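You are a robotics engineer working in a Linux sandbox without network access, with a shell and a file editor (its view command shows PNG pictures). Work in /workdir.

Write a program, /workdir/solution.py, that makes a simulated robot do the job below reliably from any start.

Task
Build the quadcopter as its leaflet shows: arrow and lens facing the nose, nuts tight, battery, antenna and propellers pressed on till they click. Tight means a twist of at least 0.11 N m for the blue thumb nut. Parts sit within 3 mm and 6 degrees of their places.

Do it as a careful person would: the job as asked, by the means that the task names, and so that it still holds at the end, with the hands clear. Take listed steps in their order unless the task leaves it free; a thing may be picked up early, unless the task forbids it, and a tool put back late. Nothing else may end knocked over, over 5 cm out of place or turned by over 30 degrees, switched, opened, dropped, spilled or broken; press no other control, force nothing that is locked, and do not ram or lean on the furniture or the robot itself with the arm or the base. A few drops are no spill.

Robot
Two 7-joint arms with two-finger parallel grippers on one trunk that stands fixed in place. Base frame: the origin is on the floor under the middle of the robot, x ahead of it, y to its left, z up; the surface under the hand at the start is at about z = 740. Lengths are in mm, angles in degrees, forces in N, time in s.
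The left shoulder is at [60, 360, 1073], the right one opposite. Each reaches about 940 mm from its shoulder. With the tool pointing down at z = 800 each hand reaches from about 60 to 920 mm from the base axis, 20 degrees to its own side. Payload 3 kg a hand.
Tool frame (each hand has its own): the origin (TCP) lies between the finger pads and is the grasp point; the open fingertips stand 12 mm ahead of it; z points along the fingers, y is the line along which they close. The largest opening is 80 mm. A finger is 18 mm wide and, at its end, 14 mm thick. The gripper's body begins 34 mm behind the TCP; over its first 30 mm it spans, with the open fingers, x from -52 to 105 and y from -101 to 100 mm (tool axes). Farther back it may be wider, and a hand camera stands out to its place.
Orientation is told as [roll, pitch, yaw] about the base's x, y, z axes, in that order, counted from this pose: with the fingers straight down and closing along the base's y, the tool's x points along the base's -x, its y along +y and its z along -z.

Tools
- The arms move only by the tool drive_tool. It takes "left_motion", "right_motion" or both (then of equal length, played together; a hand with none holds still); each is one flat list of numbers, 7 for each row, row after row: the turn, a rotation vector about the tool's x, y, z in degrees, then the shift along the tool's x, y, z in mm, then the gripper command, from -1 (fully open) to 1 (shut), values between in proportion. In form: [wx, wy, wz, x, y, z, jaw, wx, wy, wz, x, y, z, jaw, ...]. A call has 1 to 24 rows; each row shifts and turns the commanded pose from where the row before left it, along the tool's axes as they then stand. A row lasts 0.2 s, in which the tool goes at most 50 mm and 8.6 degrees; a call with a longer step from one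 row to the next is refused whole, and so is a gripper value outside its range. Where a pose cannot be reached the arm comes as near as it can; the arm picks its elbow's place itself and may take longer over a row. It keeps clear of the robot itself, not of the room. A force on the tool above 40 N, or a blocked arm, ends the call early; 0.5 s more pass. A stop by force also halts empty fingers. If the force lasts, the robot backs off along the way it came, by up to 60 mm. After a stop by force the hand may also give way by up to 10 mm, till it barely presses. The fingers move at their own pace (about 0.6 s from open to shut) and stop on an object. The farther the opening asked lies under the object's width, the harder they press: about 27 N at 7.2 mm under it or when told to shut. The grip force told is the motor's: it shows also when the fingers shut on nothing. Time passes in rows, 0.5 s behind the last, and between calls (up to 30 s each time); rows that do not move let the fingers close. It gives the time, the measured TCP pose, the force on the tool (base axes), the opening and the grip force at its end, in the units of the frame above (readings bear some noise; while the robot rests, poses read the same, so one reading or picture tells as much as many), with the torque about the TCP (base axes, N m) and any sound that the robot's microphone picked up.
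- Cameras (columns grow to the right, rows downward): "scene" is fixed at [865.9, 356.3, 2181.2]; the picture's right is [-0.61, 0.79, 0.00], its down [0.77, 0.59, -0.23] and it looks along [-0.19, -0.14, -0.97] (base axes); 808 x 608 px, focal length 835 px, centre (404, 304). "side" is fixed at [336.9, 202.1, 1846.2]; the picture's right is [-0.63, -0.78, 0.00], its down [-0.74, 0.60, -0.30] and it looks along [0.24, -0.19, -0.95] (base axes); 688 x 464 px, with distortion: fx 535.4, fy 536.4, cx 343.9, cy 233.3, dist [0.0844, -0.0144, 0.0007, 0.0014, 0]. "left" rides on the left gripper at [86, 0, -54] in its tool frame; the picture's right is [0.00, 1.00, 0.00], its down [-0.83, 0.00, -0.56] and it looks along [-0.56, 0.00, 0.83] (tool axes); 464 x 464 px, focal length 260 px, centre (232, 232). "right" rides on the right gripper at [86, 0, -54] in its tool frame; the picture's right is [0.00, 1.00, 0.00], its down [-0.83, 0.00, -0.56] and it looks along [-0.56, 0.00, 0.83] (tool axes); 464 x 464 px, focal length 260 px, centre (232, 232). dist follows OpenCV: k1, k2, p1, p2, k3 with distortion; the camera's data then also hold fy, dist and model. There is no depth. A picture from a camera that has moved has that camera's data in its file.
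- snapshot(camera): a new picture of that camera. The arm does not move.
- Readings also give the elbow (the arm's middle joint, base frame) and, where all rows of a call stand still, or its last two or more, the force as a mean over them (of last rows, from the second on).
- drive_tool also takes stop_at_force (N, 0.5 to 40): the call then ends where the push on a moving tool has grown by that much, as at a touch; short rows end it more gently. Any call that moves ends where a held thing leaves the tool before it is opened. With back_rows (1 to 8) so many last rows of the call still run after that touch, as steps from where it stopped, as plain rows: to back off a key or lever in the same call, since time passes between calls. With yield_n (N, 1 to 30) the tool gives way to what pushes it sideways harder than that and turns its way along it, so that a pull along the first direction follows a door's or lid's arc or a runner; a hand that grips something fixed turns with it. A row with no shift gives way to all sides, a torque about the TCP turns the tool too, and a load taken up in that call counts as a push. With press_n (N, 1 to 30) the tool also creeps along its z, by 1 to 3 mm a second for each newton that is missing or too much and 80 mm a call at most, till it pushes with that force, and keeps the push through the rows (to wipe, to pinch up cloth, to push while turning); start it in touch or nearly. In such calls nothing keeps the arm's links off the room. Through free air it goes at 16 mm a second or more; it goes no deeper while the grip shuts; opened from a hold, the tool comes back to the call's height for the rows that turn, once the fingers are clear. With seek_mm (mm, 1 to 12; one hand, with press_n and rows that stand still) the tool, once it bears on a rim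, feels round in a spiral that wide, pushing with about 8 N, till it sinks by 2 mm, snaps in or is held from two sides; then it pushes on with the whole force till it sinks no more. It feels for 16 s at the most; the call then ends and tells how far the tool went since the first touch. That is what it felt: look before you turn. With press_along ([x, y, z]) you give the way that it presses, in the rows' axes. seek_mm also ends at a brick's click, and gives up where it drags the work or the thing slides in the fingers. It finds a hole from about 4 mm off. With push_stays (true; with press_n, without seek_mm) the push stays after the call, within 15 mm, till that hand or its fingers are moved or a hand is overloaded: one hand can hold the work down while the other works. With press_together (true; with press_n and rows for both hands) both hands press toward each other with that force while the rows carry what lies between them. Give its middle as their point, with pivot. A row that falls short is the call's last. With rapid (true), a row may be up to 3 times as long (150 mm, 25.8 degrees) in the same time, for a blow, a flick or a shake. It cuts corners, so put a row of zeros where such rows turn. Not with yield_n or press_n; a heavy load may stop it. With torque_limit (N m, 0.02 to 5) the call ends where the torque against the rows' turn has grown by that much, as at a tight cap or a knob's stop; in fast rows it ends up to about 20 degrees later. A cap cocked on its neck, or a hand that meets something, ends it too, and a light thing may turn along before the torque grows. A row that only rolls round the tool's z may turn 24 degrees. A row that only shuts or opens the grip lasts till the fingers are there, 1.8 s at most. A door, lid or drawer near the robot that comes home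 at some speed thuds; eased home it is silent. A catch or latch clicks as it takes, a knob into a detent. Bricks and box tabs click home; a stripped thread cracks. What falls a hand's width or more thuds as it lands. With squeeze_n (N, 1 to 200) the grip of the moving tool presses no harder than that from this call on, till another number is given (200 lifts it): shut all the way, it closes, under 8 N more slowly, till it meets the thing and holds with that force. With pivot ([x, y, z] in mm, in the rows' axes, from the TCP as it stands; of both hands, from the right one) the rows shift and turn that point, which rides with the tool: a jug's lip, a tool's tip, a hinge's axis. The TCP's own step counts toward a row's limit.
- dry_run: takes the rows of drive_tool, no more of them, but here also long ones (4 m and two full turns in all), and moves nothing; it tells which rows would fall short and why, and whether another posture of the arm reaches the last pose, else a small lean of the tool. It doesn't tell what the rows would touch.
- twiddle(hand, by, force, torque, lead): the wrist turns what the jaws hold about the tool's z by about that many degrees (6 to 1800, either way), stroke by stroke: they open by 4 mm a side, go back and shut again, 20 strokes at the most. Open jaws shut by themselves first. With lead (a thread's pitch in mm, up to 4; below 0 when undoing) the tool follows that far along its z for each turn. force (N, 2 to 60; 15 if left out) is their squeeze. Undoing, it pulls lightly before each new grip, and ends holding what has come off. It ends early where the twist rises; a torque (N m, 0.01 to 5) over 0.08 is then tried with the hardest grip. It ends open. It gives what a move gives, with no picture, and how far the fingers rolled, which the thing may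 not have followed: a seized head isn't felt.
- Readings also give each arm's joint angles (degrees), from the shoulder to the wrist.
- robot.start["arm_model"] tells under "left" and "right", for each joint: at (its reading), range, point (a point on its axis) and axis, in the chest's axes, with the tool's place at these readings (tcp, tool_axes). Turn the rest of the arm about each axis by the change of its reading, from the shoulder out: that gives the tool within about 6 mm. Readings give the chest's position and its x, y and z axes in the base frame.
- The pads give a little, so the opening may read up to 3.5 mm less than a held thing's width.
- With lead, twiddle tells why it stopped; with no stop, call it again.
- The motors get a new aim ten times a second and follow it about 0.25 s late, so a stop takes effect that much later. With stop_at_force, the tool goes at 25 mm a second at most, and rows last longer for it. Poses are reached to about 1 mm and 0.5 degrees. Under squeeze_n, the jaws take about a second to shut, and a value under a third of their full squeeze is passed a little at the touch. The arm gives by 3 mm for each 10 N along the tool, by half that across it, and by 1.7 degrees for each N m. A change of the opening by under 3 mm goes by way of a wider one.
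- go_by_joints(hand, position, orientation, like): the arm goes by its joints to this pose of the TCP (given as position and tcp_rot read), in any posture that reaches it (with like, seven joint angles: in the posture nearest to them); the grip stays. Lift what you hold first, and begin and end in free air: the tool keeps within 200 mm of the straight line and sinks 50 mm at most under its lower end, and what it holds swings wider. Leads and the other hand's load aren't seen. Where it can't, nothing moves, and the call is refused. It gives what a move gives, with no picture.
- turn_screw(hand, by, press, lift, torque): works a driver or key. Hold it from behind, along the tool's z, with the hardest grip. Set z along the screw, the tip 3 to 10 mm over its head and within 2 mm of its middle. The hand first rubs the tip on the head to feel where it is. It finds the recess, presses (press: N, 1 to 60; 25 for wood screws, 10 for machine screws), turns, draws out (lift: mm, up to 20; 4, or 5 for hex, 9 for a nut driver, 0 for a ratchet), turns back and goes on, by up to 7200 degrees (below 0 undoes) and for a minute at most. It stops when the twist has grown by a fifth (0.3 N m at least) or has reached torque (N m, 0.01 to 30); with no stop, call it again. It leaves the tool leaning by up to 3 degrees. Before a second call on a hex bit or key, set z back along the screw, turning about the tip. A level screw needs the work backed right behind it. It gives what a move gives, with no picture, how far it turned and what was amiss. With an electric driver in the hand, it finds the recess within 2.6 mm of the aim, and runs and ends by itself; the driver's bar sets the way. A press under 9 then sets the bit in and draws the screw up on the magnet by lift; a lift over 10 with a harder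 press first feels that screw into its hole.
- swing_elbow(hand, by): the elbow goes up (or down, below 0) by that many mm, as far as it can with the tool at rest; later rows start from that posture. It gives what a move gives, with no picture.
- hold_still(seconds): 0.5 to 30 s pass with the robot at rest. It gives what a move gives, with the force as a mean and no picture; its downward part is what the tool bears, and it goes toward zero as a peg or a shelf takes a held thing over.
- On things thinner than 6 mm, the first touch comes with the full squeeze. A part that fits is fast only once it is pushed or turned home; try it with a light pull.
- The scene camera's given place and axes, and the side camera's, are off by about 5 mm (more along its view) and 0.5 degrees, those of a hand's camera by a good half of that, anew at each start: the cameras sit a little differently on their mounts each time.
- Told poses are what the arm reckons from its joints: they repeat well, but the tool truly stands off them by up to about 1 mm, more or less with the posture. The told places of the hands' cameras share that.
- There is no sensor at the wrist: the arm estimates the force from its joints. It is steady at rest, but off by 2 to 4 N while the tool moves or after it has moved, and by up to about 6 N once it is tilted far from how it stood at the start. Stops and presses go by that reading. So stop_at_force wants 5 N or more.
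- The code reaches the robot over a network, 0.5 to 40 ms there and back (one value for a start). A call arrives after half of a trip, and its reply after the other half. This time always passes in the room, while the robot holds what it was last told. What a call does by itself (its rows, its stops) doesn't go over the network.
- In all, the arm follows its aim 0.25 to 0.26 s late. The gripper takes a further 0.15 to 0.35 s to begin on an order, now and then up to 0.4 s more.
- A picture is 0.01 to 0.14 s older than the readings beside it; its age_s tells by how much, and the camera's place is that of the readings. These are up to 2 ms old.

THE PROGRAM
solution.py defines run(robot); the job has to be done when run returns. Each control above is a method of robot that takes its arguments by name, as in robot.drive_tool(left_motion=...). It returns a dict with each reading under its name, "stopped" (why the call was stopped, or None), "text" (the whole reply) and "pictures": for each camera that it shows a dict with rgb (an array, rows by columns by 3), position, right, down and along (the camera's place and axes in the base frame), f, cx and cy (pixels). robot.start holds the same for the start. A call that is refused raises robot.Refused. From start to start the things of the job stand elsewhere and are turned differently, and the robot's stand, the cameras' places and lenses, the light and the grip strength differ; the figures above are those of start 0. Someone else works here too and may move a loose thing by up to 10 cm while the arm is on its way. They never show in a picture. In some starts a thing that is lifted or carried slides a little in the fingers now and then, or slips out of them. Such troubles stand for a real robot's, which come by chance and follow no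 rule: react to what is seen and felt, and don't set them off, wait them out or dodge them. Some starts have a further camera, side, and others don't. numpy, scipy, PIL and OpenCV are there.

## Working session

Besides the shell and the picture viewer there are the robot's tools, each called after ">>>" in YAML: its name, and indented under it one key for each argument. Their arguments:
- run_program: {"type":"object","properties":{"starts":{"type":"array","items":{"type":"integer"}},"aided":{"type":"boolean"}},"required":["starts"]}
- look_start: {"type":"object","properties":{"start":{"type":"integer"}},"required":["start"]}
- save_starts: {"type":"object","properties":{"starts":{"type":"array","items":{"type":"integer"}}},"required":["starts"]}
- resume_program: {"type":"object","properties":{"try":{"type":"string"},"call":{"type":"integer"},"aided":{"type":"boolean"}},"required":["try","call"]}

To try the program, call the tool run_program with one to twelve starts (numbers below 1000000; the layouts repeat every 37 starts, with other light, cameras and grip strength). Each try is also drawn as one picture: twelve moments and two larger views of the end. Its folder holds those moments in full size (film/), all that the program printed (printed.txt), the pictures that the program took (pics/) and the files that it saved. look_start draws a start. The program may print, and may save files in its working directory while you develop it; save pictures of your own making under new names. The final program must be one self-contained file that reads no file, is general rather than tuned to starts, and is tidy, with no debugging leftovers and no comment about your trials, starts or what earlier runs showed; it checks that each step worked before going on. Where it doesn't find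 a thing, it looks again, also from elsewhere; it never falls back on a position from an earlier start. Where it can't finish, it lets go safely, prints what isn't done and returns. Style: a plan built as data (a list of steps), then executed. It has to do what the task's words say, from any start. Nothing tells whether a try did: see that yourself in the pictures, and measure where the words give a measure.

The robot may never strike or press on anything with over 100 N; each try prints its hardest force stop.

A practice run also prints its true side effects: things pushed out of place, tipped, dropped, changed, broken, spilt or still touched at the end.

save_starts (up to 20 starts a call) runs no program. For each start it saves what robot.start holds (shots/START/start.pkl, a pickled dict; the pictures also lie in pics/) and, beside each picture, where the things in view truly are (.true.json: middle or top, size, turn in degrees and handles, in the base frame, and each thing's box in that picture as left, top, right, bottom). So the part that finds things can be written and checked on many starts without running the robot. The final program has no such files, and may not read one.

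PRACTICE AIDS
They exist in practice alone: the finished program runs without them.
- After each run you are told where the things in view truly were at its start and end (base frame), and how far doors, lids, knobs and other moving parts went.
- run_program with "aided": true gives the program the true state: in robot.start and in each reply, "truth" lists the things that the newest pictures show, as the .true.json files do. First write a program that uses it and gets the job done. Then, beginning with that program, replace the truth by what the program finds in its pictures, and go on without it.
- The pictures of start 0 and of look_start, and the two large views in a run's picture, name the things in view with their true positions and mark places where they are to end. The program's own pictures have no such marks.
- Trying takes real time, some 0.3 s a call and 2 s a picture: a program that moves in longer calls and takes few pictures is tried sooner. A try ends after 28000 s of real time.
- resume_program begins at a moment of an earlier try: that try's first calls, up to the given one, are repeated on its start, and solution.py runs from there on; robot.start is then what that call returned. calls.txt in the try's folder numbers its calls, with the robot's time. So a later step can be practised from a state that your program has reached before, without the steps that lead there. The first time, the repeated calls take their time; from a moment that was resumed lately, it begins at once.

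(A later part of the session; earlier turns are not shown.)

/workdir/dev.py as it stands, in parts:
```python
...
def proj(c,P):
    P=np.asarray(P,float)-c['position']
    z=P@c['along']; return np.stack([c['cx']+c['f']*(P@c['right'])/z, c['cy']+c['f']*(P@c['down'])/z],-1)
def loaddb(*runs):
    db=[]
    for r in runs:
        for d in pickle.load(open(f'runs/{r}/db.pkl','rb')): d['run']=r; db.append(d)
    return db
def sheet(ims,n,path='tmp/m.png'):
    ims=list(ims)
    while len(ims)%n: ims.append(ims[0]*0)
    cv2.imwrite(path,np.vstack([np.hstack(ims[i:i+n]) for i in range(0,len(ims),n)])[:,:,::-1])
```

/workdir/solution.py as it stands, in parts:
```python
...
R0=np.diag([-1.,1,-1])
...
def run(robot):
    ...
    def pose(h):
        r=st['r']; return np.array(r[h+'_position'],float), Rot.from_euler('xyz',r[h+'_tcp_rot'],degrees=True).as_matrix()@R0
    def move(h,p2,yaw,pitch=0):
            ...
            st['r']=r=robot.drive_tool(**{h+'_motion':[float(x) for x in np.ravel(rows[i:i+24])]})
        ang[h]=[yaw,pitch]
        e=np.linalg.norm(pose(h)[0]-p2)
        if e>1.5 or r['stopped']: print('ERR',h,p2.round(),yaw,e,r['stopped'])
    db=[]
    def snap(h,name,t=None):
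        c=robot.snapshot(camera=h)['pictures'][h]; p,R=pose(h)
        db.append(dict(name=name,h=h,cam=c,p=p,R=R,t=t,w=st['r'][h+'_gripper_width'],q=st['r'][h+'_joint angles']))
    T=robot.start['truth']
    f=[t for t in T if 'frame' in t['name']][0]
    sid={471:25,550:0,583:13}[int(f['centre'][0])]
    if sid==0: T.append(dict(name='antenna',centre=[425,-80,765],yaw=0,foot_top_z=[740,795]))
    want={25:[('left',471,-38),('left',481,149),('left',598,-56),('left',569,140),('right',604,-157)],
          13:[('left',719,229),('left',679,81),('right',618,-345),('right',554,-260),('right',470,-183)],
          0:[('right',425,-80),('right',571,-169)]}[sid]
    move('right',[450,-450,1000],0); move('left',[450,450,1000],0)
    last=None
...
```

View /workdir/tmp/m.png

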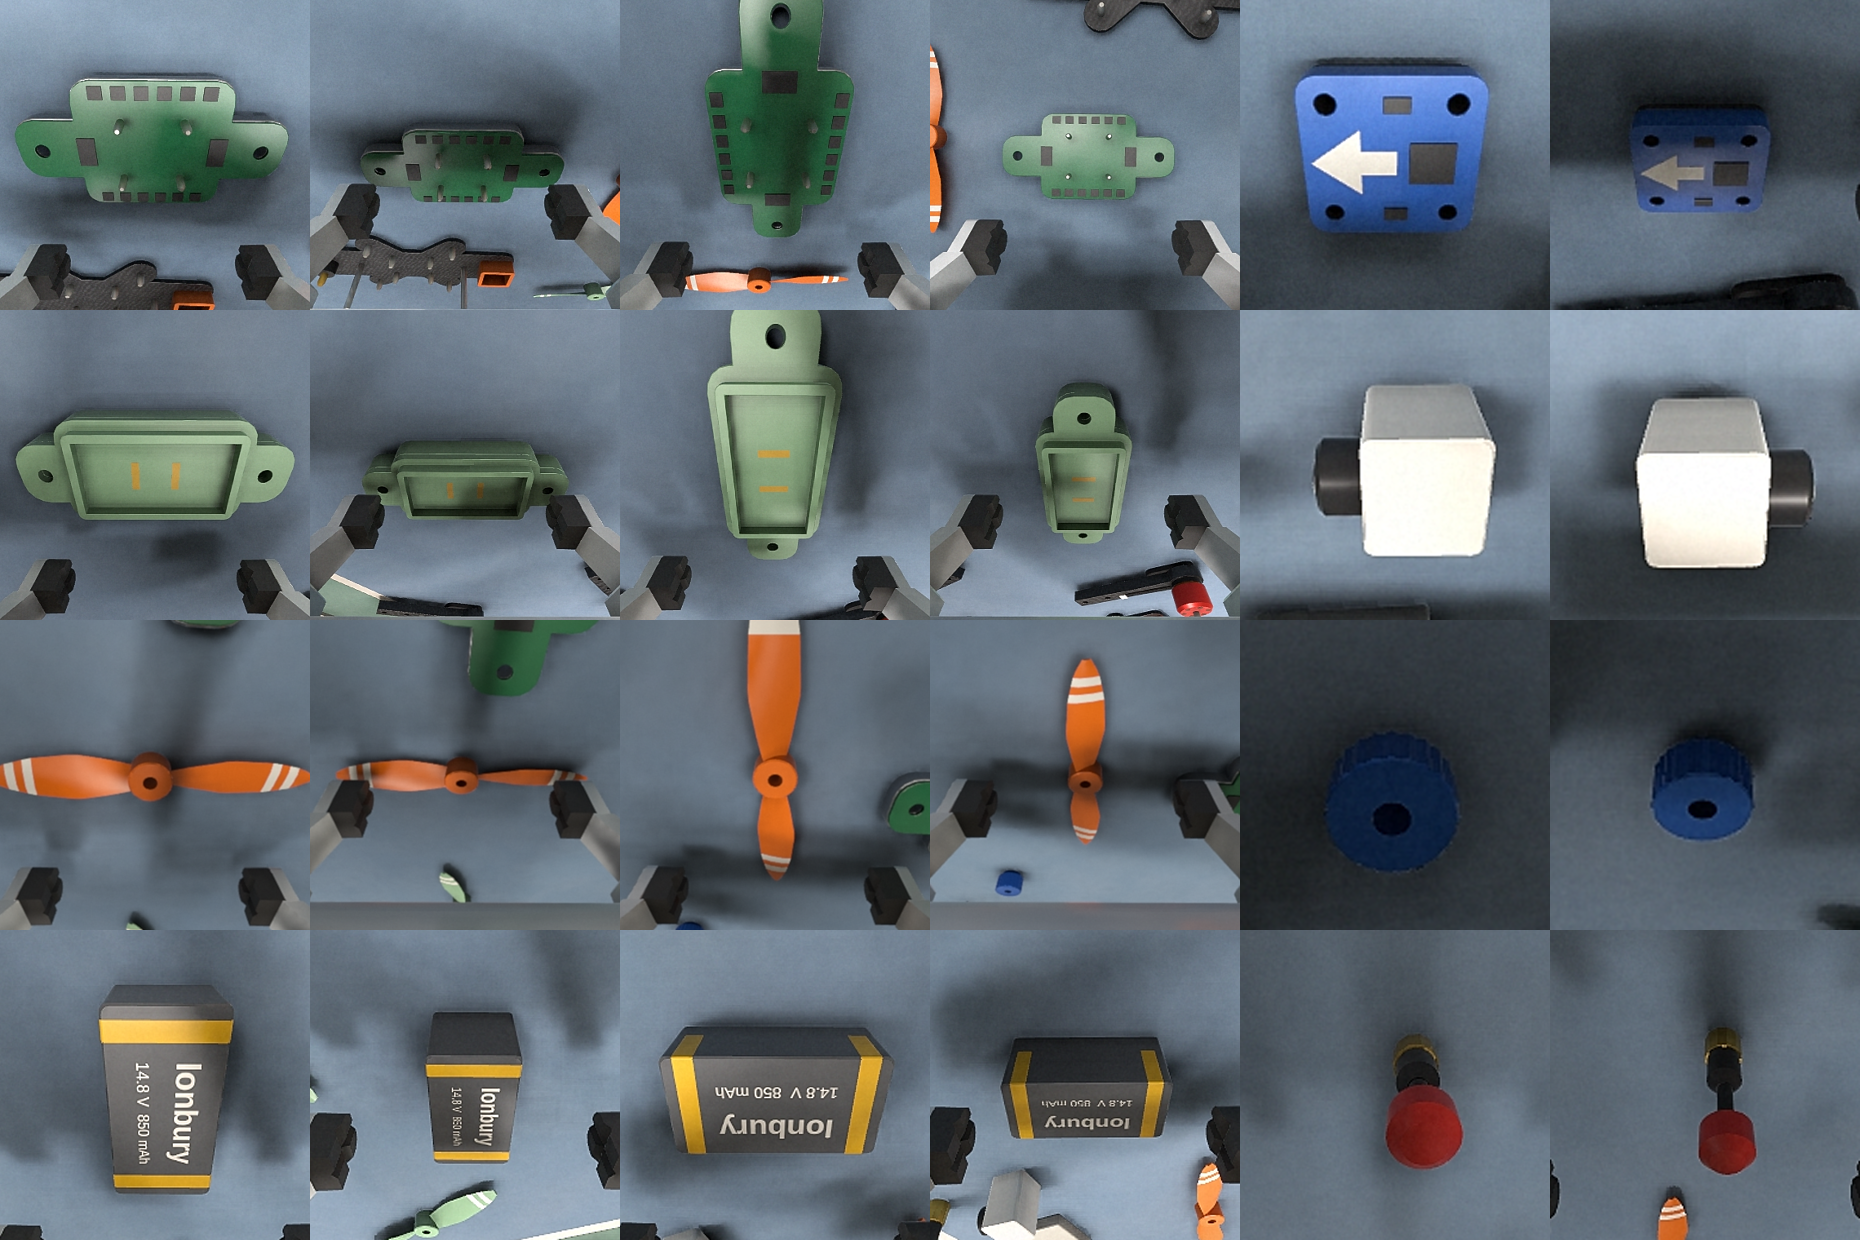

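```bash
cd /workdir; python3 - <<'EOF'
s=open('solution.py').read()
i=s.index("    T=robot.start['truth']")
s=s[:i]+'''
    def moveR(h,p2,R2):
        p,R=pose(h); p2=np.array(p2,float); w=Rot.from_matrix(R.T@R2).as_rotvec()
        n=int(max(1,np.ceil(np.linalg.norm(p2-p)/40),np.ceil(np.degrees(np.linalg.norm(w))/7)))
        rows=[]
        for i in range(n):
            Ri=R@Rot.from_rotvec(w*i/n).as_matrix(); rows.append([*np.degrees(w/n),*(Ri.T@(p2-p)/n),jaw[h]])
        rows+= [[0]*6+[jaw[h]]]*2
        for i in range(0,len(rows),24):
            st['r']=r=robot.drive_tool(**{h+'_motion':[float(x) for x in np.ravel(rows[i:i+24])]})
        print(h,p2.round(),pose(h)[0],r['stopped'])
    move('left',[450,200,1000],0)
    # right camera looks along +y, level
    R=Rot.from_euler('xyz',[0,-56,90],degrees=True).as_matrix()@R0
    move('right',[450,-300,1000],90); moveR('right',np.array([450,-120,1010])-R@[86,0,-54],R)
    for yw,j in ((0,-1),(-90,-1),(-90,0.5),(-180,0.5),(-45,0.5)):
        jaw['left']=j; move('left',[450,130,960],yw); move('left',[450,130,960],yw); snap('right','hand',dict(pose=pose('left'),w=st['r']['left_gripper_width']))
    move('left',[450,200,1100],-90)
    R2=Rot.from_euler('xyz',[0,-90,-90],degrees=True).as_matrix()@R0
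    moveR('left',[450,100,1010],R2); snap('right','hand',dict(pose=pose('left'),w=st['r']['left_gripper_width']))
    print(st['r']['text'])
    print(robot.dry_run(left_motion=[0,0,0,0,0,-900,0]))
    pickle.dump(db,open('db.pkl','wb'))
'''
open('solution.py','w').write(s)
EOF
```

```text
(no output)
```

>>> run_program:
  starts: [0]
  aided: true

```text
start 0: the program ran to its end; ended at 33 s after 22 calls; force stops 0; side effects: none; picture: runs/005_start0/film.png
truly, at the start (base frame, mm): carbon frame middle [550.0, 80.0, 766.0], turned -85.0 degrees; red motor arm middle [882.0, 426.0, 760.0], turned -61.0 degrees; silver motor arm middle [611.0, 459.0, 760.0], turned -99.0 degrees; red motor arm middle [519.0, 437.0, 760.0], turned -63.0 degrees; silver motor arm middle [664.0, 279.0, 760.0], turned -180.0 degrees; green power board middle [562.0, 209.0, 748.0], turned 96.0 degrees; blue flight controller middle [753.0, 209.0, 744.0], turned -144.0 degrees; white camera middle [782.0, -195.0, 754.0], turned -84.0 degrees; green canopy middle [767.0, 361.0, 750.0], turned 92.0 degrees; orange propeller middle [561.0, -33.0, 745.0], turned 114.0 degrees; green propeller middle [681.0, -193.0, 745.0], turned 96.0 degrees; orange propeller middle [405.0, -227.0, 745.0], turned -2.0 degrees; green propeller middle [511.0, -305.0, 745.0], turned -115.0 degrees; blue thumb nut middle [817.0, -276.0, 746.0], turned 93.0 degrees; blue thumb nut middle [571.0, -169.0, 746.0], turned -147.0 degrees; yellow banded battery middle [668.0, -71.0, 753.0], turned 40.0 degrees
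truly, at the end (base frame, mm): carbon frame middle [550.0, 80.0, 766.0], turned -85.0 degrees; red motor arm middle [882.0, 426.0, 760.0], turned -61.0 degrees; silver motor arm middle [611.0, 459.0, 760.0], turned -99.0 degrees; red motor arm middle [519.0, 437.0, 760.0], turned -63.0 degrees; silver motor arm middle [664.0, 279.0, 760.0], turned -180.0 degrees; green power board middle [562.0, 209.0, 748.0], turned 96.0 degrees; blue flight controller middle [753.0, 209.0, 744.0], turned -144.0 degrees; white camera middle [782.0, -195.0, 754.0], turned -84.0 degrees; green canopy middle [767.0, 361.0, 750.0], turned 92.0 degrees; orange propeller middle [561.0, -33.0, 745.0], turned 114.0 degrees; green propeller middle [681.0, -193.0, 745.0], turned 96.0 degrees; orange propeller middle [405.0, -227.0, 745.0], turned -2.0 degrees; green propeller middle [511.0, -305.0, 745.0], turned -115.0 degrees; blue thumb nut middle [817.0, -276.0, 746.0], turned 93.0 degrees; blue thumb nut middle [571.0, -169.0, 746.0], turned -147.0 degrees; yellow banded battery middle [668.0, -71.0, 753.0], turned 40.0 degrees
all short': 'row 1 (row 1: the arm is stretched; short by 200.0 mm and 0.0 degrees; no clear posture reaches the last pose from here)', 'truth': [{'name': 'carbon frame', 'centre': [550.0, 80.0, 766.0], 'size': [87.0, 168.0, 52.0], 'yaw': -85.0, 'tilt': 0, 'foot_top_z': [740.0, 792.0]}, {'name': 'red motor arm', 'centre': [882.0, 426.0, 760.0], 'size': [121.0, 30.0, 41.0], 'yaw': -61.0, 'tilt': 0, 'foot_top_z': [740.0, 781.0]}, {'name': 'silver motor arm', 'centre': [611.0, 459.0, 760.0], 'size': [121.0, 30.0, 41.0], 'yaw': -99.0, 'tilt': 0, 'foot_top_z': [740.0, 781.0]}, {'name': 'red motor arm', 'centre': [519.0, 437.0, 760.0], 'size': [121.0, 30.0, 41.0], 'yaw':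 -63.0, 'tilt': 0, 'foot_top_z': [740.0, 781.0]}, {'name': 'silver motor arm', 'centre': [664.0, 279.0, 760.0], 'size': [121.0, 30.0, 41.0], 'yaw': -180.0, 'tilt': 0, 'foot_top_z': [740.0, 781.0]}, {'name': 'green power board', 'centre': [562.0, 209.0, 748.0], 'size': [54.0, 108.0, 17.0], 'yaw': 96.0, 'tilt': 0, 'foot_top_z': [740.0, 757.0]}, {'name': 'blue flight controller', 'centre': [753.0, 209.0, 744.0], 'size': [34.0, 34.0, 8.0], 'yaw': -144.0, 'tilt': 0, 'foot_top_z': [740.0, 748.0]}, {'name': 'white camera', 'centre': [782.0, -195.0, 754.0], 'size': [22.0, 29.0, 28.0], 'yaw': -84.0, 'tilt': 0, 'foot_top_z': [740.0, 768.0]}, {'name': 'green canopy', 'centre': [767.0, 361.0, 750.0], 'size': [44.0, 108.0, 20.0], 'yaw': 92.0, 'tilt': 0, 'foot_top_z': [740.0, 760.0]}, {'name': 'orange propeller', 'centre': [561.0, -33.0, 745.0], 'size': [16.0, 120.0, 10.0], 'yaw': 114.0, 'tilt': 0, 'foot_top_z': [740.0, 750.0]}, {'name': 'green propeller', 'centre': [681.0, -193.0, 745.0], 'size': [16.0, 120.0, 10.0], 'yaw': 96.0, 'tilt': 0, 'foot_top_z': [740.0, 750.0]}, {'name': 'orange propeller', 'centre': [405.0, -227.0, 745.0], 'size': [16.0, 120.0, 10.0], 'yaw': -2.0, 'tilt': 0, 'foot_top_z': [740.0, 750.0]}, {'name': 'green propeller', 'centre': [511.0, -305.0, 745.0], 'size': [16.0, 120.0, 10.0], 'yaw': -115.0, 'tilt': 0, 'foot_top_z': [740.0, 750.0]}, {'name': 'blue thumb nut', 'centre': [817.0, -276.0, 746.0], 'size': [19.0, 19.0, 12.0], 'yaw': 93.0, 'tilt': 0, 'foot_top_z': [740.0, 752.0]}, {'name': 'blue thumb nut', 'centre': [571.0, -169.0, 746.0], 'size': [19.0, 19.0, 12.0], 'yaw': -147.0, 'tilt': 0, 'foot_top_z': [740.0, 752.0]}, {'name': 'yellow banded battery', 'centre': [668.0, -71.0, 753.0], 'size': [30.0, 58.0, 26.0], 'yaw': 40.0, 'tilt': 0, 'foot_top_z': [740.0,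 766.0]}], 'pictures': {}}
```

```bash
cd /workdir; cut -c1-260 runs/005_start0/printed.txt | head -4;  tail -1 runs/005_start0/printed.txt | cut -c1-500; python3 -c "
from dev import *
db=loaddb('005_start0')
out=[]
for d in db[:6]:
    p,R=d['t']['pose']; c=d['cam']
    # orthorectify on the plane through the TCP that faces the camera, grid every 20 mm
    A,B=np.meshgrid(np.arange(-130,130,0.5),np.arange(150,-30,-0.5))
    if d is db[5]: B=B-60
    P=p+A[...,None]*np.array([1,0,0])+B[...,None]*np.array([0,0,1])
    uv=proj(c,P).astype('float32'); im=cv2.remap(c['rgb'],uv[...,0],uv[...,1],cv2.INTER_CUBIC)
    for k in range(-120,130,20): im[::4,(k+130)*2]=(255,0,0) if k else (0,255,0)
    for k in range(-20,150,20): im[(150-k)*2,::4]=(255,0,0) if k else (0,255,0)
    out.append(im); print(p,c['position'],d['t']['w'])
sheet(out,3)
"
```

```text
right [ 450.  -27. 1051.] [ 450.6  -27.6 1050.5] None
left [ 450.  100. 1010.] [ 450.8  100.8 1009.4] None
time: 32.8
left_position: [450.8, 100.8, 1009.4]
{'stopped': None, 'text': 'left hand would fall short: row 1 (row 1: the arm is stretched; short by 200.0 mm and 0.0 degrees; no clear posture reaches the last pose from here)', 'left hand would fall short': 'row 1 (row 1: the arm is stretched; short by 200.0 mm and 0.0 degrees; no clear posture reaches the last pose from here)', 'truth': [{'name': 'carbon frame', 'centre': [550.0, 80.0, 766.0], 'size': [87.0, 168.0, 52.0], 'yaw': -85.0, 'tilt': 0, 'foot_top_z': [740.0, 792.0]}, {'name': 'red mo
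[450.  130.3 960.3] [ 450.4 -122.  1009.8] 79.9
[449.9 129.9 959.5] [ 450.4 -122.  1009.9] 79.9
[450.  129.9 960.3] [ 450.4 -122.  1009.9] 19.6
[450.5 129.4 960.2] [ 450.4 -122.  1009.9] 19.6
[449.9 130.1 960.2] [ 450.4 -122.  1009.9] 19.6
[ 450.8  100.8 1009.4] [ 450.5 -122.3 1009.8] 19.6
```

View /workdir/tmp/m.png

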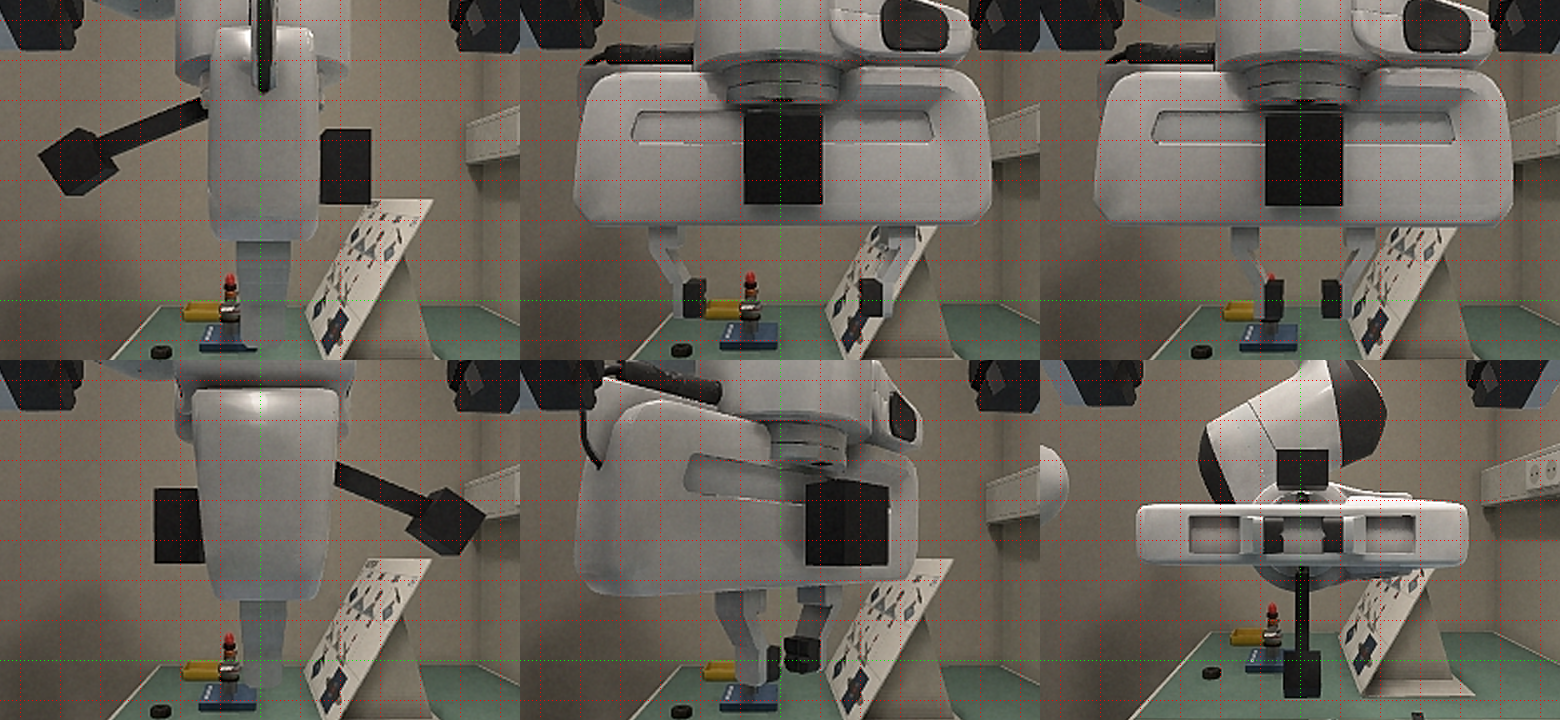

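```bash
cd /workdir; python3 -c "
from dev import *
db=loaddb('004_start0')
f=[d for d in db if d['name']=='fingers']
print([d['w'] for d in f])
def cr(im,x0,y0,w,h,s): return np.clip(cv2.resize(im[y0:y0+h,x0:x0+w],None,fx=s,fy=s,interpolation=cv2.INTER_CUBIC).astype(float)**0.6*11,0,255).astype('uint8')
d5=loaddb('005_start0')
a=[cr(f[0]['cam']['rgb'],40,295,120,100,5),cr(f[2]['cam']['rgb'],100,295,120,100,5),cr(f[3]['cam']['rgb'],172,295,120,100,5)]
c=d5[4]['cam']; u,v=proj(c,d5[4]['t']['pose'][0]).astype(int); b=[cr(c['rgb'][::-1,::-1],464-u-36,464-v-35,72,60,600/72)]
c=d5[5]['cam']; u,v=proj(c,d5[5]['t']['pose'][0]).astype(int); b+=[cr(c['rgb'][::-1,::-1],464-u-36,464-v-30,72,60,600/72)]
b+=[cv2.resize(f[2]['cam']['rgb'][270:,116:348],(600,500))]
sheet(a+b,3)
"
```

```text
[79.9, 59.9, 40.0, 20.0, 0.0, 79.9, 59.9, 40.0, 20.0, 0.0]
```

View /workdir/tmp/m.png

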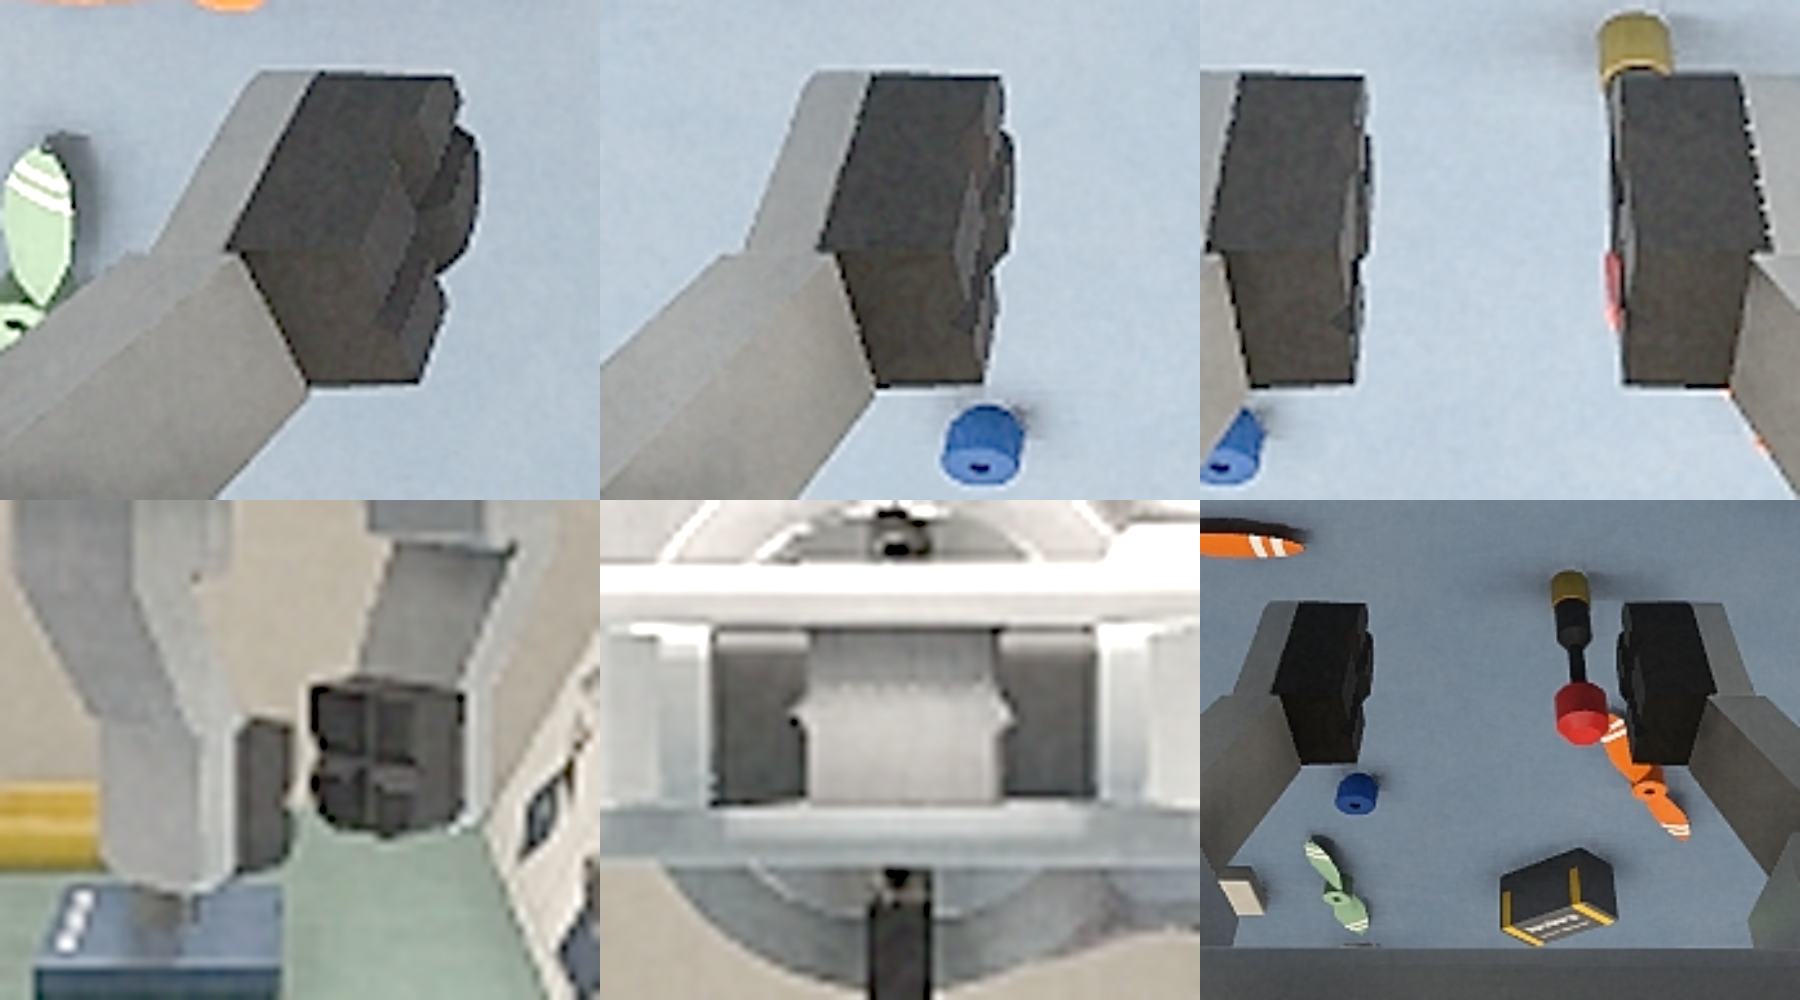

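```bash
cd /workdir
mkdir -p src; cat > src/a_geometry.py <<'EOF'
import itertools

import cv2
import numpy as np
from scipy.spatial import ConvexHull
from scipy.spatial.transform import Rotation


# ---------------------------------------------------------------- poses (4 x 4 matrices, mm and degrees)

def pose(p=(0, 0, 0), rot=(0, 0, 0)):
    """The pose with position p and rotation vector rot."""
    T = np.eye(4)
    T[:3, :3] = Rotation.from_rotvec(np.array(rot, float), degrees=True).as_matrix()
    T[:3, 3] = p
    return T


def flat(x, y, z, yaw=0.0):
    return pose((x, y, z), (0, 0, yaw))


def inv(T):
    out = np.eye(4)
    out[:3, :3] = T[:3, :3].T
    out[:3, 3] = -T[:3, :3].T @ T[:3, 3]
    return out


def apply(T, points):
    return np.asarray(points, float) @ T[:3, :3].T + T[:3, 3]


def shifted(T, by):
    out = T.copy()
    out[:3, 3] += by
    return out


def rotvec(T):
    return Rotation.from_matrix(T[:3, :3]).as_rotvec(degrees=True)


def yaw_of(T):
    return np.degrees(np.arctan2(T[1, 0] - T[0, 1], T[0, 0] + T[1, 1]))


def tilt_of(T):
    return np.degrees(np.arccos(np.clip(T[2, 2], -1, 1)))


def wrap(angle, period=360.0):
    return (angle + period / 2) % period - period / 2


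def unit(v):
    return v / np.maximum(np.linalg.norm(v, axis=-1, keepdims=True), 1e-9)


def nudged(T, step):
    """T shifted by step[:3] and turned about its own origin by step[3:], both in the outer axes."""
    out = pose(rot=step[3:]) @ T
    out[:3, 3] = T[:3, 3] + step[:3]
    return out


# ---------------------------------------------------------------- shapes made of convex solids

def circle(r, x=0.0, y=0.0, n=20):
    a = (np.arange(n) + 0.5) * 2 * np.pi / n
    return np.c_[np.cos(a), np.sin(a)] * r * (1 + 3.3 / n ** 2) + (x, y)


def rect(lx, ly, r=0.0, x=0.0, y=0.0):
    """Outline of a rectangle whose corners are rounded with radius r."""
    arc = np.linspace(0, np.pi / 2, 5 if r > 2 else 3 if r else 1)
    corners = [np.c_[np.cos(arc + k * np.pi / 2), np.sin(arc + k * np.pi / 2)] * r + (sx * (lx / 2 - r), sy * (ly / 2 - r))
               for k, (sx, sy) in enumerate(((1, 1), (-1, 1), (-1, -1), (1, -1)))]
    return np.vstack(corners) + (x, y)


def turned(outline, angle):
    return outline @ flat(0, 0, 0, angle)[:2, :2].T


def solid(colour, *levels):
    """The convex hull of outlines at given heights: solid(colour, (outline, z), (outline, z), ...)."""
    return np.vstack([np.c_[outline, np.full(len(outline), z)] for outline, z in levels]), colour


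def prism(colour, outline, z0, z1):
    return solid(colour, (outline, z0), (outline, z1))


def decal(colour, outline, z):
    return prism(colour, outline, z - 0.05, z + 0.03)


def lathe(colour, profile, x=0.0, y=0.0, n=20):
    return solid(colour, *[(circle(r, x, y, n), z) for r, z in profile])


def walls(colour, lx, ly, r, inner_x, inner_y, z0, z1, x=0.0):
    """Four walls round a rectangular pocket."""
    outer = rect(lx, ly, r, x)
    inner = rect(inner_x, inner_y, 0, x)
    n = len(outer) // 4
    ring = np.vstack([outer, outer])
    return [prism(colour, np.vstack([ring[k * n + n // 2:k * n + n + n // 2 + 1], inner[[k, (k + 1) % 4]]]), z0, z1)
            for k in range(4)]


class Shape:
    """Coloured convex solids, with points along their edges, that rays can be cast at."""

    def __init__(self, solids):
        self.corners = [points for points, _ in solids]
        self.colours = np.array([colour for _, colour in solids], float)
        self.planes, samples = [], []
        for index, points in enumerate(self.corners):
            hull = ConvexHull(points)
            self.planes.append(np.unique(hull.equations.round(5), axis=0))
            normals = hull.equations[:, :3]
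            for face, side in zip(*np.nonzero(hull.neighbors > np.arange(len(normals))[:, None])):
                other = hull.neighbors[face, side]
                a, b = points[np.delete(hull.simplices[face], side)]
                length = np.linalg.norm(b - a)
                if normals[face] @ normals[other] < 0.9999 and length > 0.2:
                    n = int(np.ceil(length))
                    rest = np.r_[(b - a) / length, normals[face], normals[other], length / n, index]
                    samples.append(np.c_[a + np.outer((np.arange(n) + 0.5) / n, b - a), np.tile(rest, (n, 1))])
        self.points, self.tangents, self.left, self.right, lengths, owners = np.split(
            np.vstack(samples), [3, 6, 9, 12, 13], axis=1)
        self.lengths, self.owners = lengths[:, 0], owners[:, 0].astype(int)
        self.centres = np.array([(c.min(0) + c.max(0)) / 2 for c in self.corners])
        self.radii = np.array([np.linalg.norm(c - m, axis=1).max() for c, m in zip(self.corners, self.centres)])
        self.low, self.high = self.points.min(0), self.points.max(0)

    def cast(self, origin, rays):
        """For each unit ray: the distance to the first solid, its index (-1 for none) and the normal there."""
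        depth = np.full(len(rays), np.inf)
        which = np.full(len(rays), -1)
        normal = np.zeros((len(rays), 3))
        offsets = self.centres - origin
        near = (offsets ** 2).sum(1)[:, None] - (offsets @ rays.T) ** 2 < self.radii[:, None] ** 2
        for index in np.flatnonzero(near.any(1)):
            chosen = np.flatnonzero(near[index])
            planes = self.planes[index]
            slope = rays[chosen] @ planes[:, :3].T
            t = -(planes[:, :3] @ origin + planes[:, 3]) / np.where(slope == 0, 1e-12, slope)
            entries = np.where(slope < 0, t, -np.inf)
            entry = entries.max(1)
            hit = (entry > 0) & (entry < np.where(slope >= 0, t, np.inf).min(1)) & (entry < depth[chosen])
            chosen = chosen[hit]
            depth[chosen], which[chosen], normal[chosen] = entry[hit], index, planes[entries[hit].argmax(1), :3]
        return depth, which, normal
EOF
cat > tmp/cal0.py <<'EOF'
import sys; sys.path.insert(0,'/workdir')
from dev import *
from scipy.optimize import least_squares
from scipy.spatial.transform import Rotation as Rot
db=loaddb('004_start25')
# dark holes of FC, arm and board, found near predicted places, as tie points
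def T_of(t): 
    R=Rot.from_euler('z',t['yaw'],degrees=True).as_matrix(); return R,np.array([*t['centre'][:2],740.])
feat={'blue flight controller':[(a*12,b*12,8) for a in (1,-1) for b in (1,-1)],'green power board':[(0,44,8),(0,-44,8)],'silver motor arm':[(53.5,0,12),(29.5,0,12)]}
def cam2(c,x):
    B=np.c_[c['right'],c['down'],c['along']]; B2=B@Rot.from_rotvec(x[3:]).as_matrix()
    return dict(c,position=c['position']+B@x[:3],right=B2[:,0],down=B2[:,1],along=B2[:,2])
P=[];obs=[]
for name,fs in feat.items():
    ds=[d for d in db if d['name']==name]; R,p=T_of(ds[0]['t'])
    for f in fs:
        X=R@f+p; P.append(X)
        for d in ds:
            c=d['cam']; u,v=proj(c,X)
            if not(20<u<444 and 20<v<300): continue
            g=c['rgb'].max(2).astype('float32'); r=2.5*260/((X-c['position'])@c['along'])
            dog=cv2.GaussianBlur(g,(0,0),r*0.6)/cv2.GaussianBlur(g,(0,0),r*1.2)
            u0,v0=int(u),int(v); w=dog[v0-16:v0+17,u0-16:u0+17]; iy,ix=np.unravel_index(w.argmin(),w.shape)
            if w.min()>0.85 or iy in (0,32) or ix in (0,32): continue
            q=lambda a,b,c:(a-c)/(2*(a-2*b+c))
            obs.append((len(P)-1,c,u0-16+ix+q(*w[iy,ix-1:ix+2]),v0-16+iy+q(*w[iy-1:iy+2,ix])))
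P=np.array(P)
def res(x): 
    Q=x[6:].reshape(-1,3); return np.r_[np.concatenate([proj(cam2(c,x[:6]),Q[i])-(u,v) for i,c,u,v in obs]),x[:3]/20]
s=least_squares(res,np.r_[np.zeros(6),P.ravel()],loss='cauchy',f_scale=0.7)
print(len(obs),s.x[:3],np.degrees(s.x[3:6]),np.median(abs(s.fun))); Q=s.x[6:].reshape(-1,3); print(Q.round(2)); 
print(np.linalg.norm(Q[0]-Q[1]),np.linalg.norm(Q[0]-Q[2]),np.linalg.norm(Q[4]-Q[5]),np.linalg.norm(Q[6]-Q[7]))
def ortho(c,t,z,ext,s,ang=0):
    R,p=T_of(t); R=R@Rot.from_euler('z',ang,degrees=True).as_matrix()
    A,B=np.meshgrid(np.arange(-ext[0],ext[0],1/s),np.arange(ext[1],-ext[1],-1/s))
    uv=proj(c,np.stack([A,B,A*0+z],-1)@R.T+p).astype('float32'); im=cv2.remap(c['rgb'],uv[...,0],uv[...,1],cv2.INTER_CUBIC)
    im=np.clip(im.astype(float)**0.7*6,0,255).astype('uint8')
    for k in range(-ext[0],ext[0],10): im[::6,int((k+ext[0])*s)]=(255,0,0) if k else (255,255,0)
    for k in range(-ext[1],ext[1],10): im[int((k+ext[1])*s),::6]=(255,0,0) if k else (255,255,0)
    return im
o=lambda i,z,e,sc,a=0:ortho(cam2(db[i]['cam'],s.x[:6]),db[i]['t'],z,e,sc,a)
im=np.vstack([np.hstack([o(0,4,(90,50),5,90),o(18,8,(90,50),5,90)]),np.hstack([o(9,12,(70,20),10),o(27,8,(20,20),10)])])
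cv2.imwrite('tmp/m.png',im[:,:,::-1])
EOF
python3 tmp/cal0.py
```

```text
53 [-0.33747528  0.34566326  3.50376215] [ 0.08809986  0.0672154  -0.30706763] 0.3188268877211726
[[556.31 130.86 748.48]
 [558.58 154.46 748.46]
 [579.99 128.53 748.23]
 [582.25 152.16 748.17]
 [591.09 -11.02 747.87]
 [605.74 -97.5  747.72]
 [485.78  99.74 752.67]
 [484.63 120.95 756.  ]]
23.708702704515648 23.78921622682022 87.71355483479613 21.5054032497163
```

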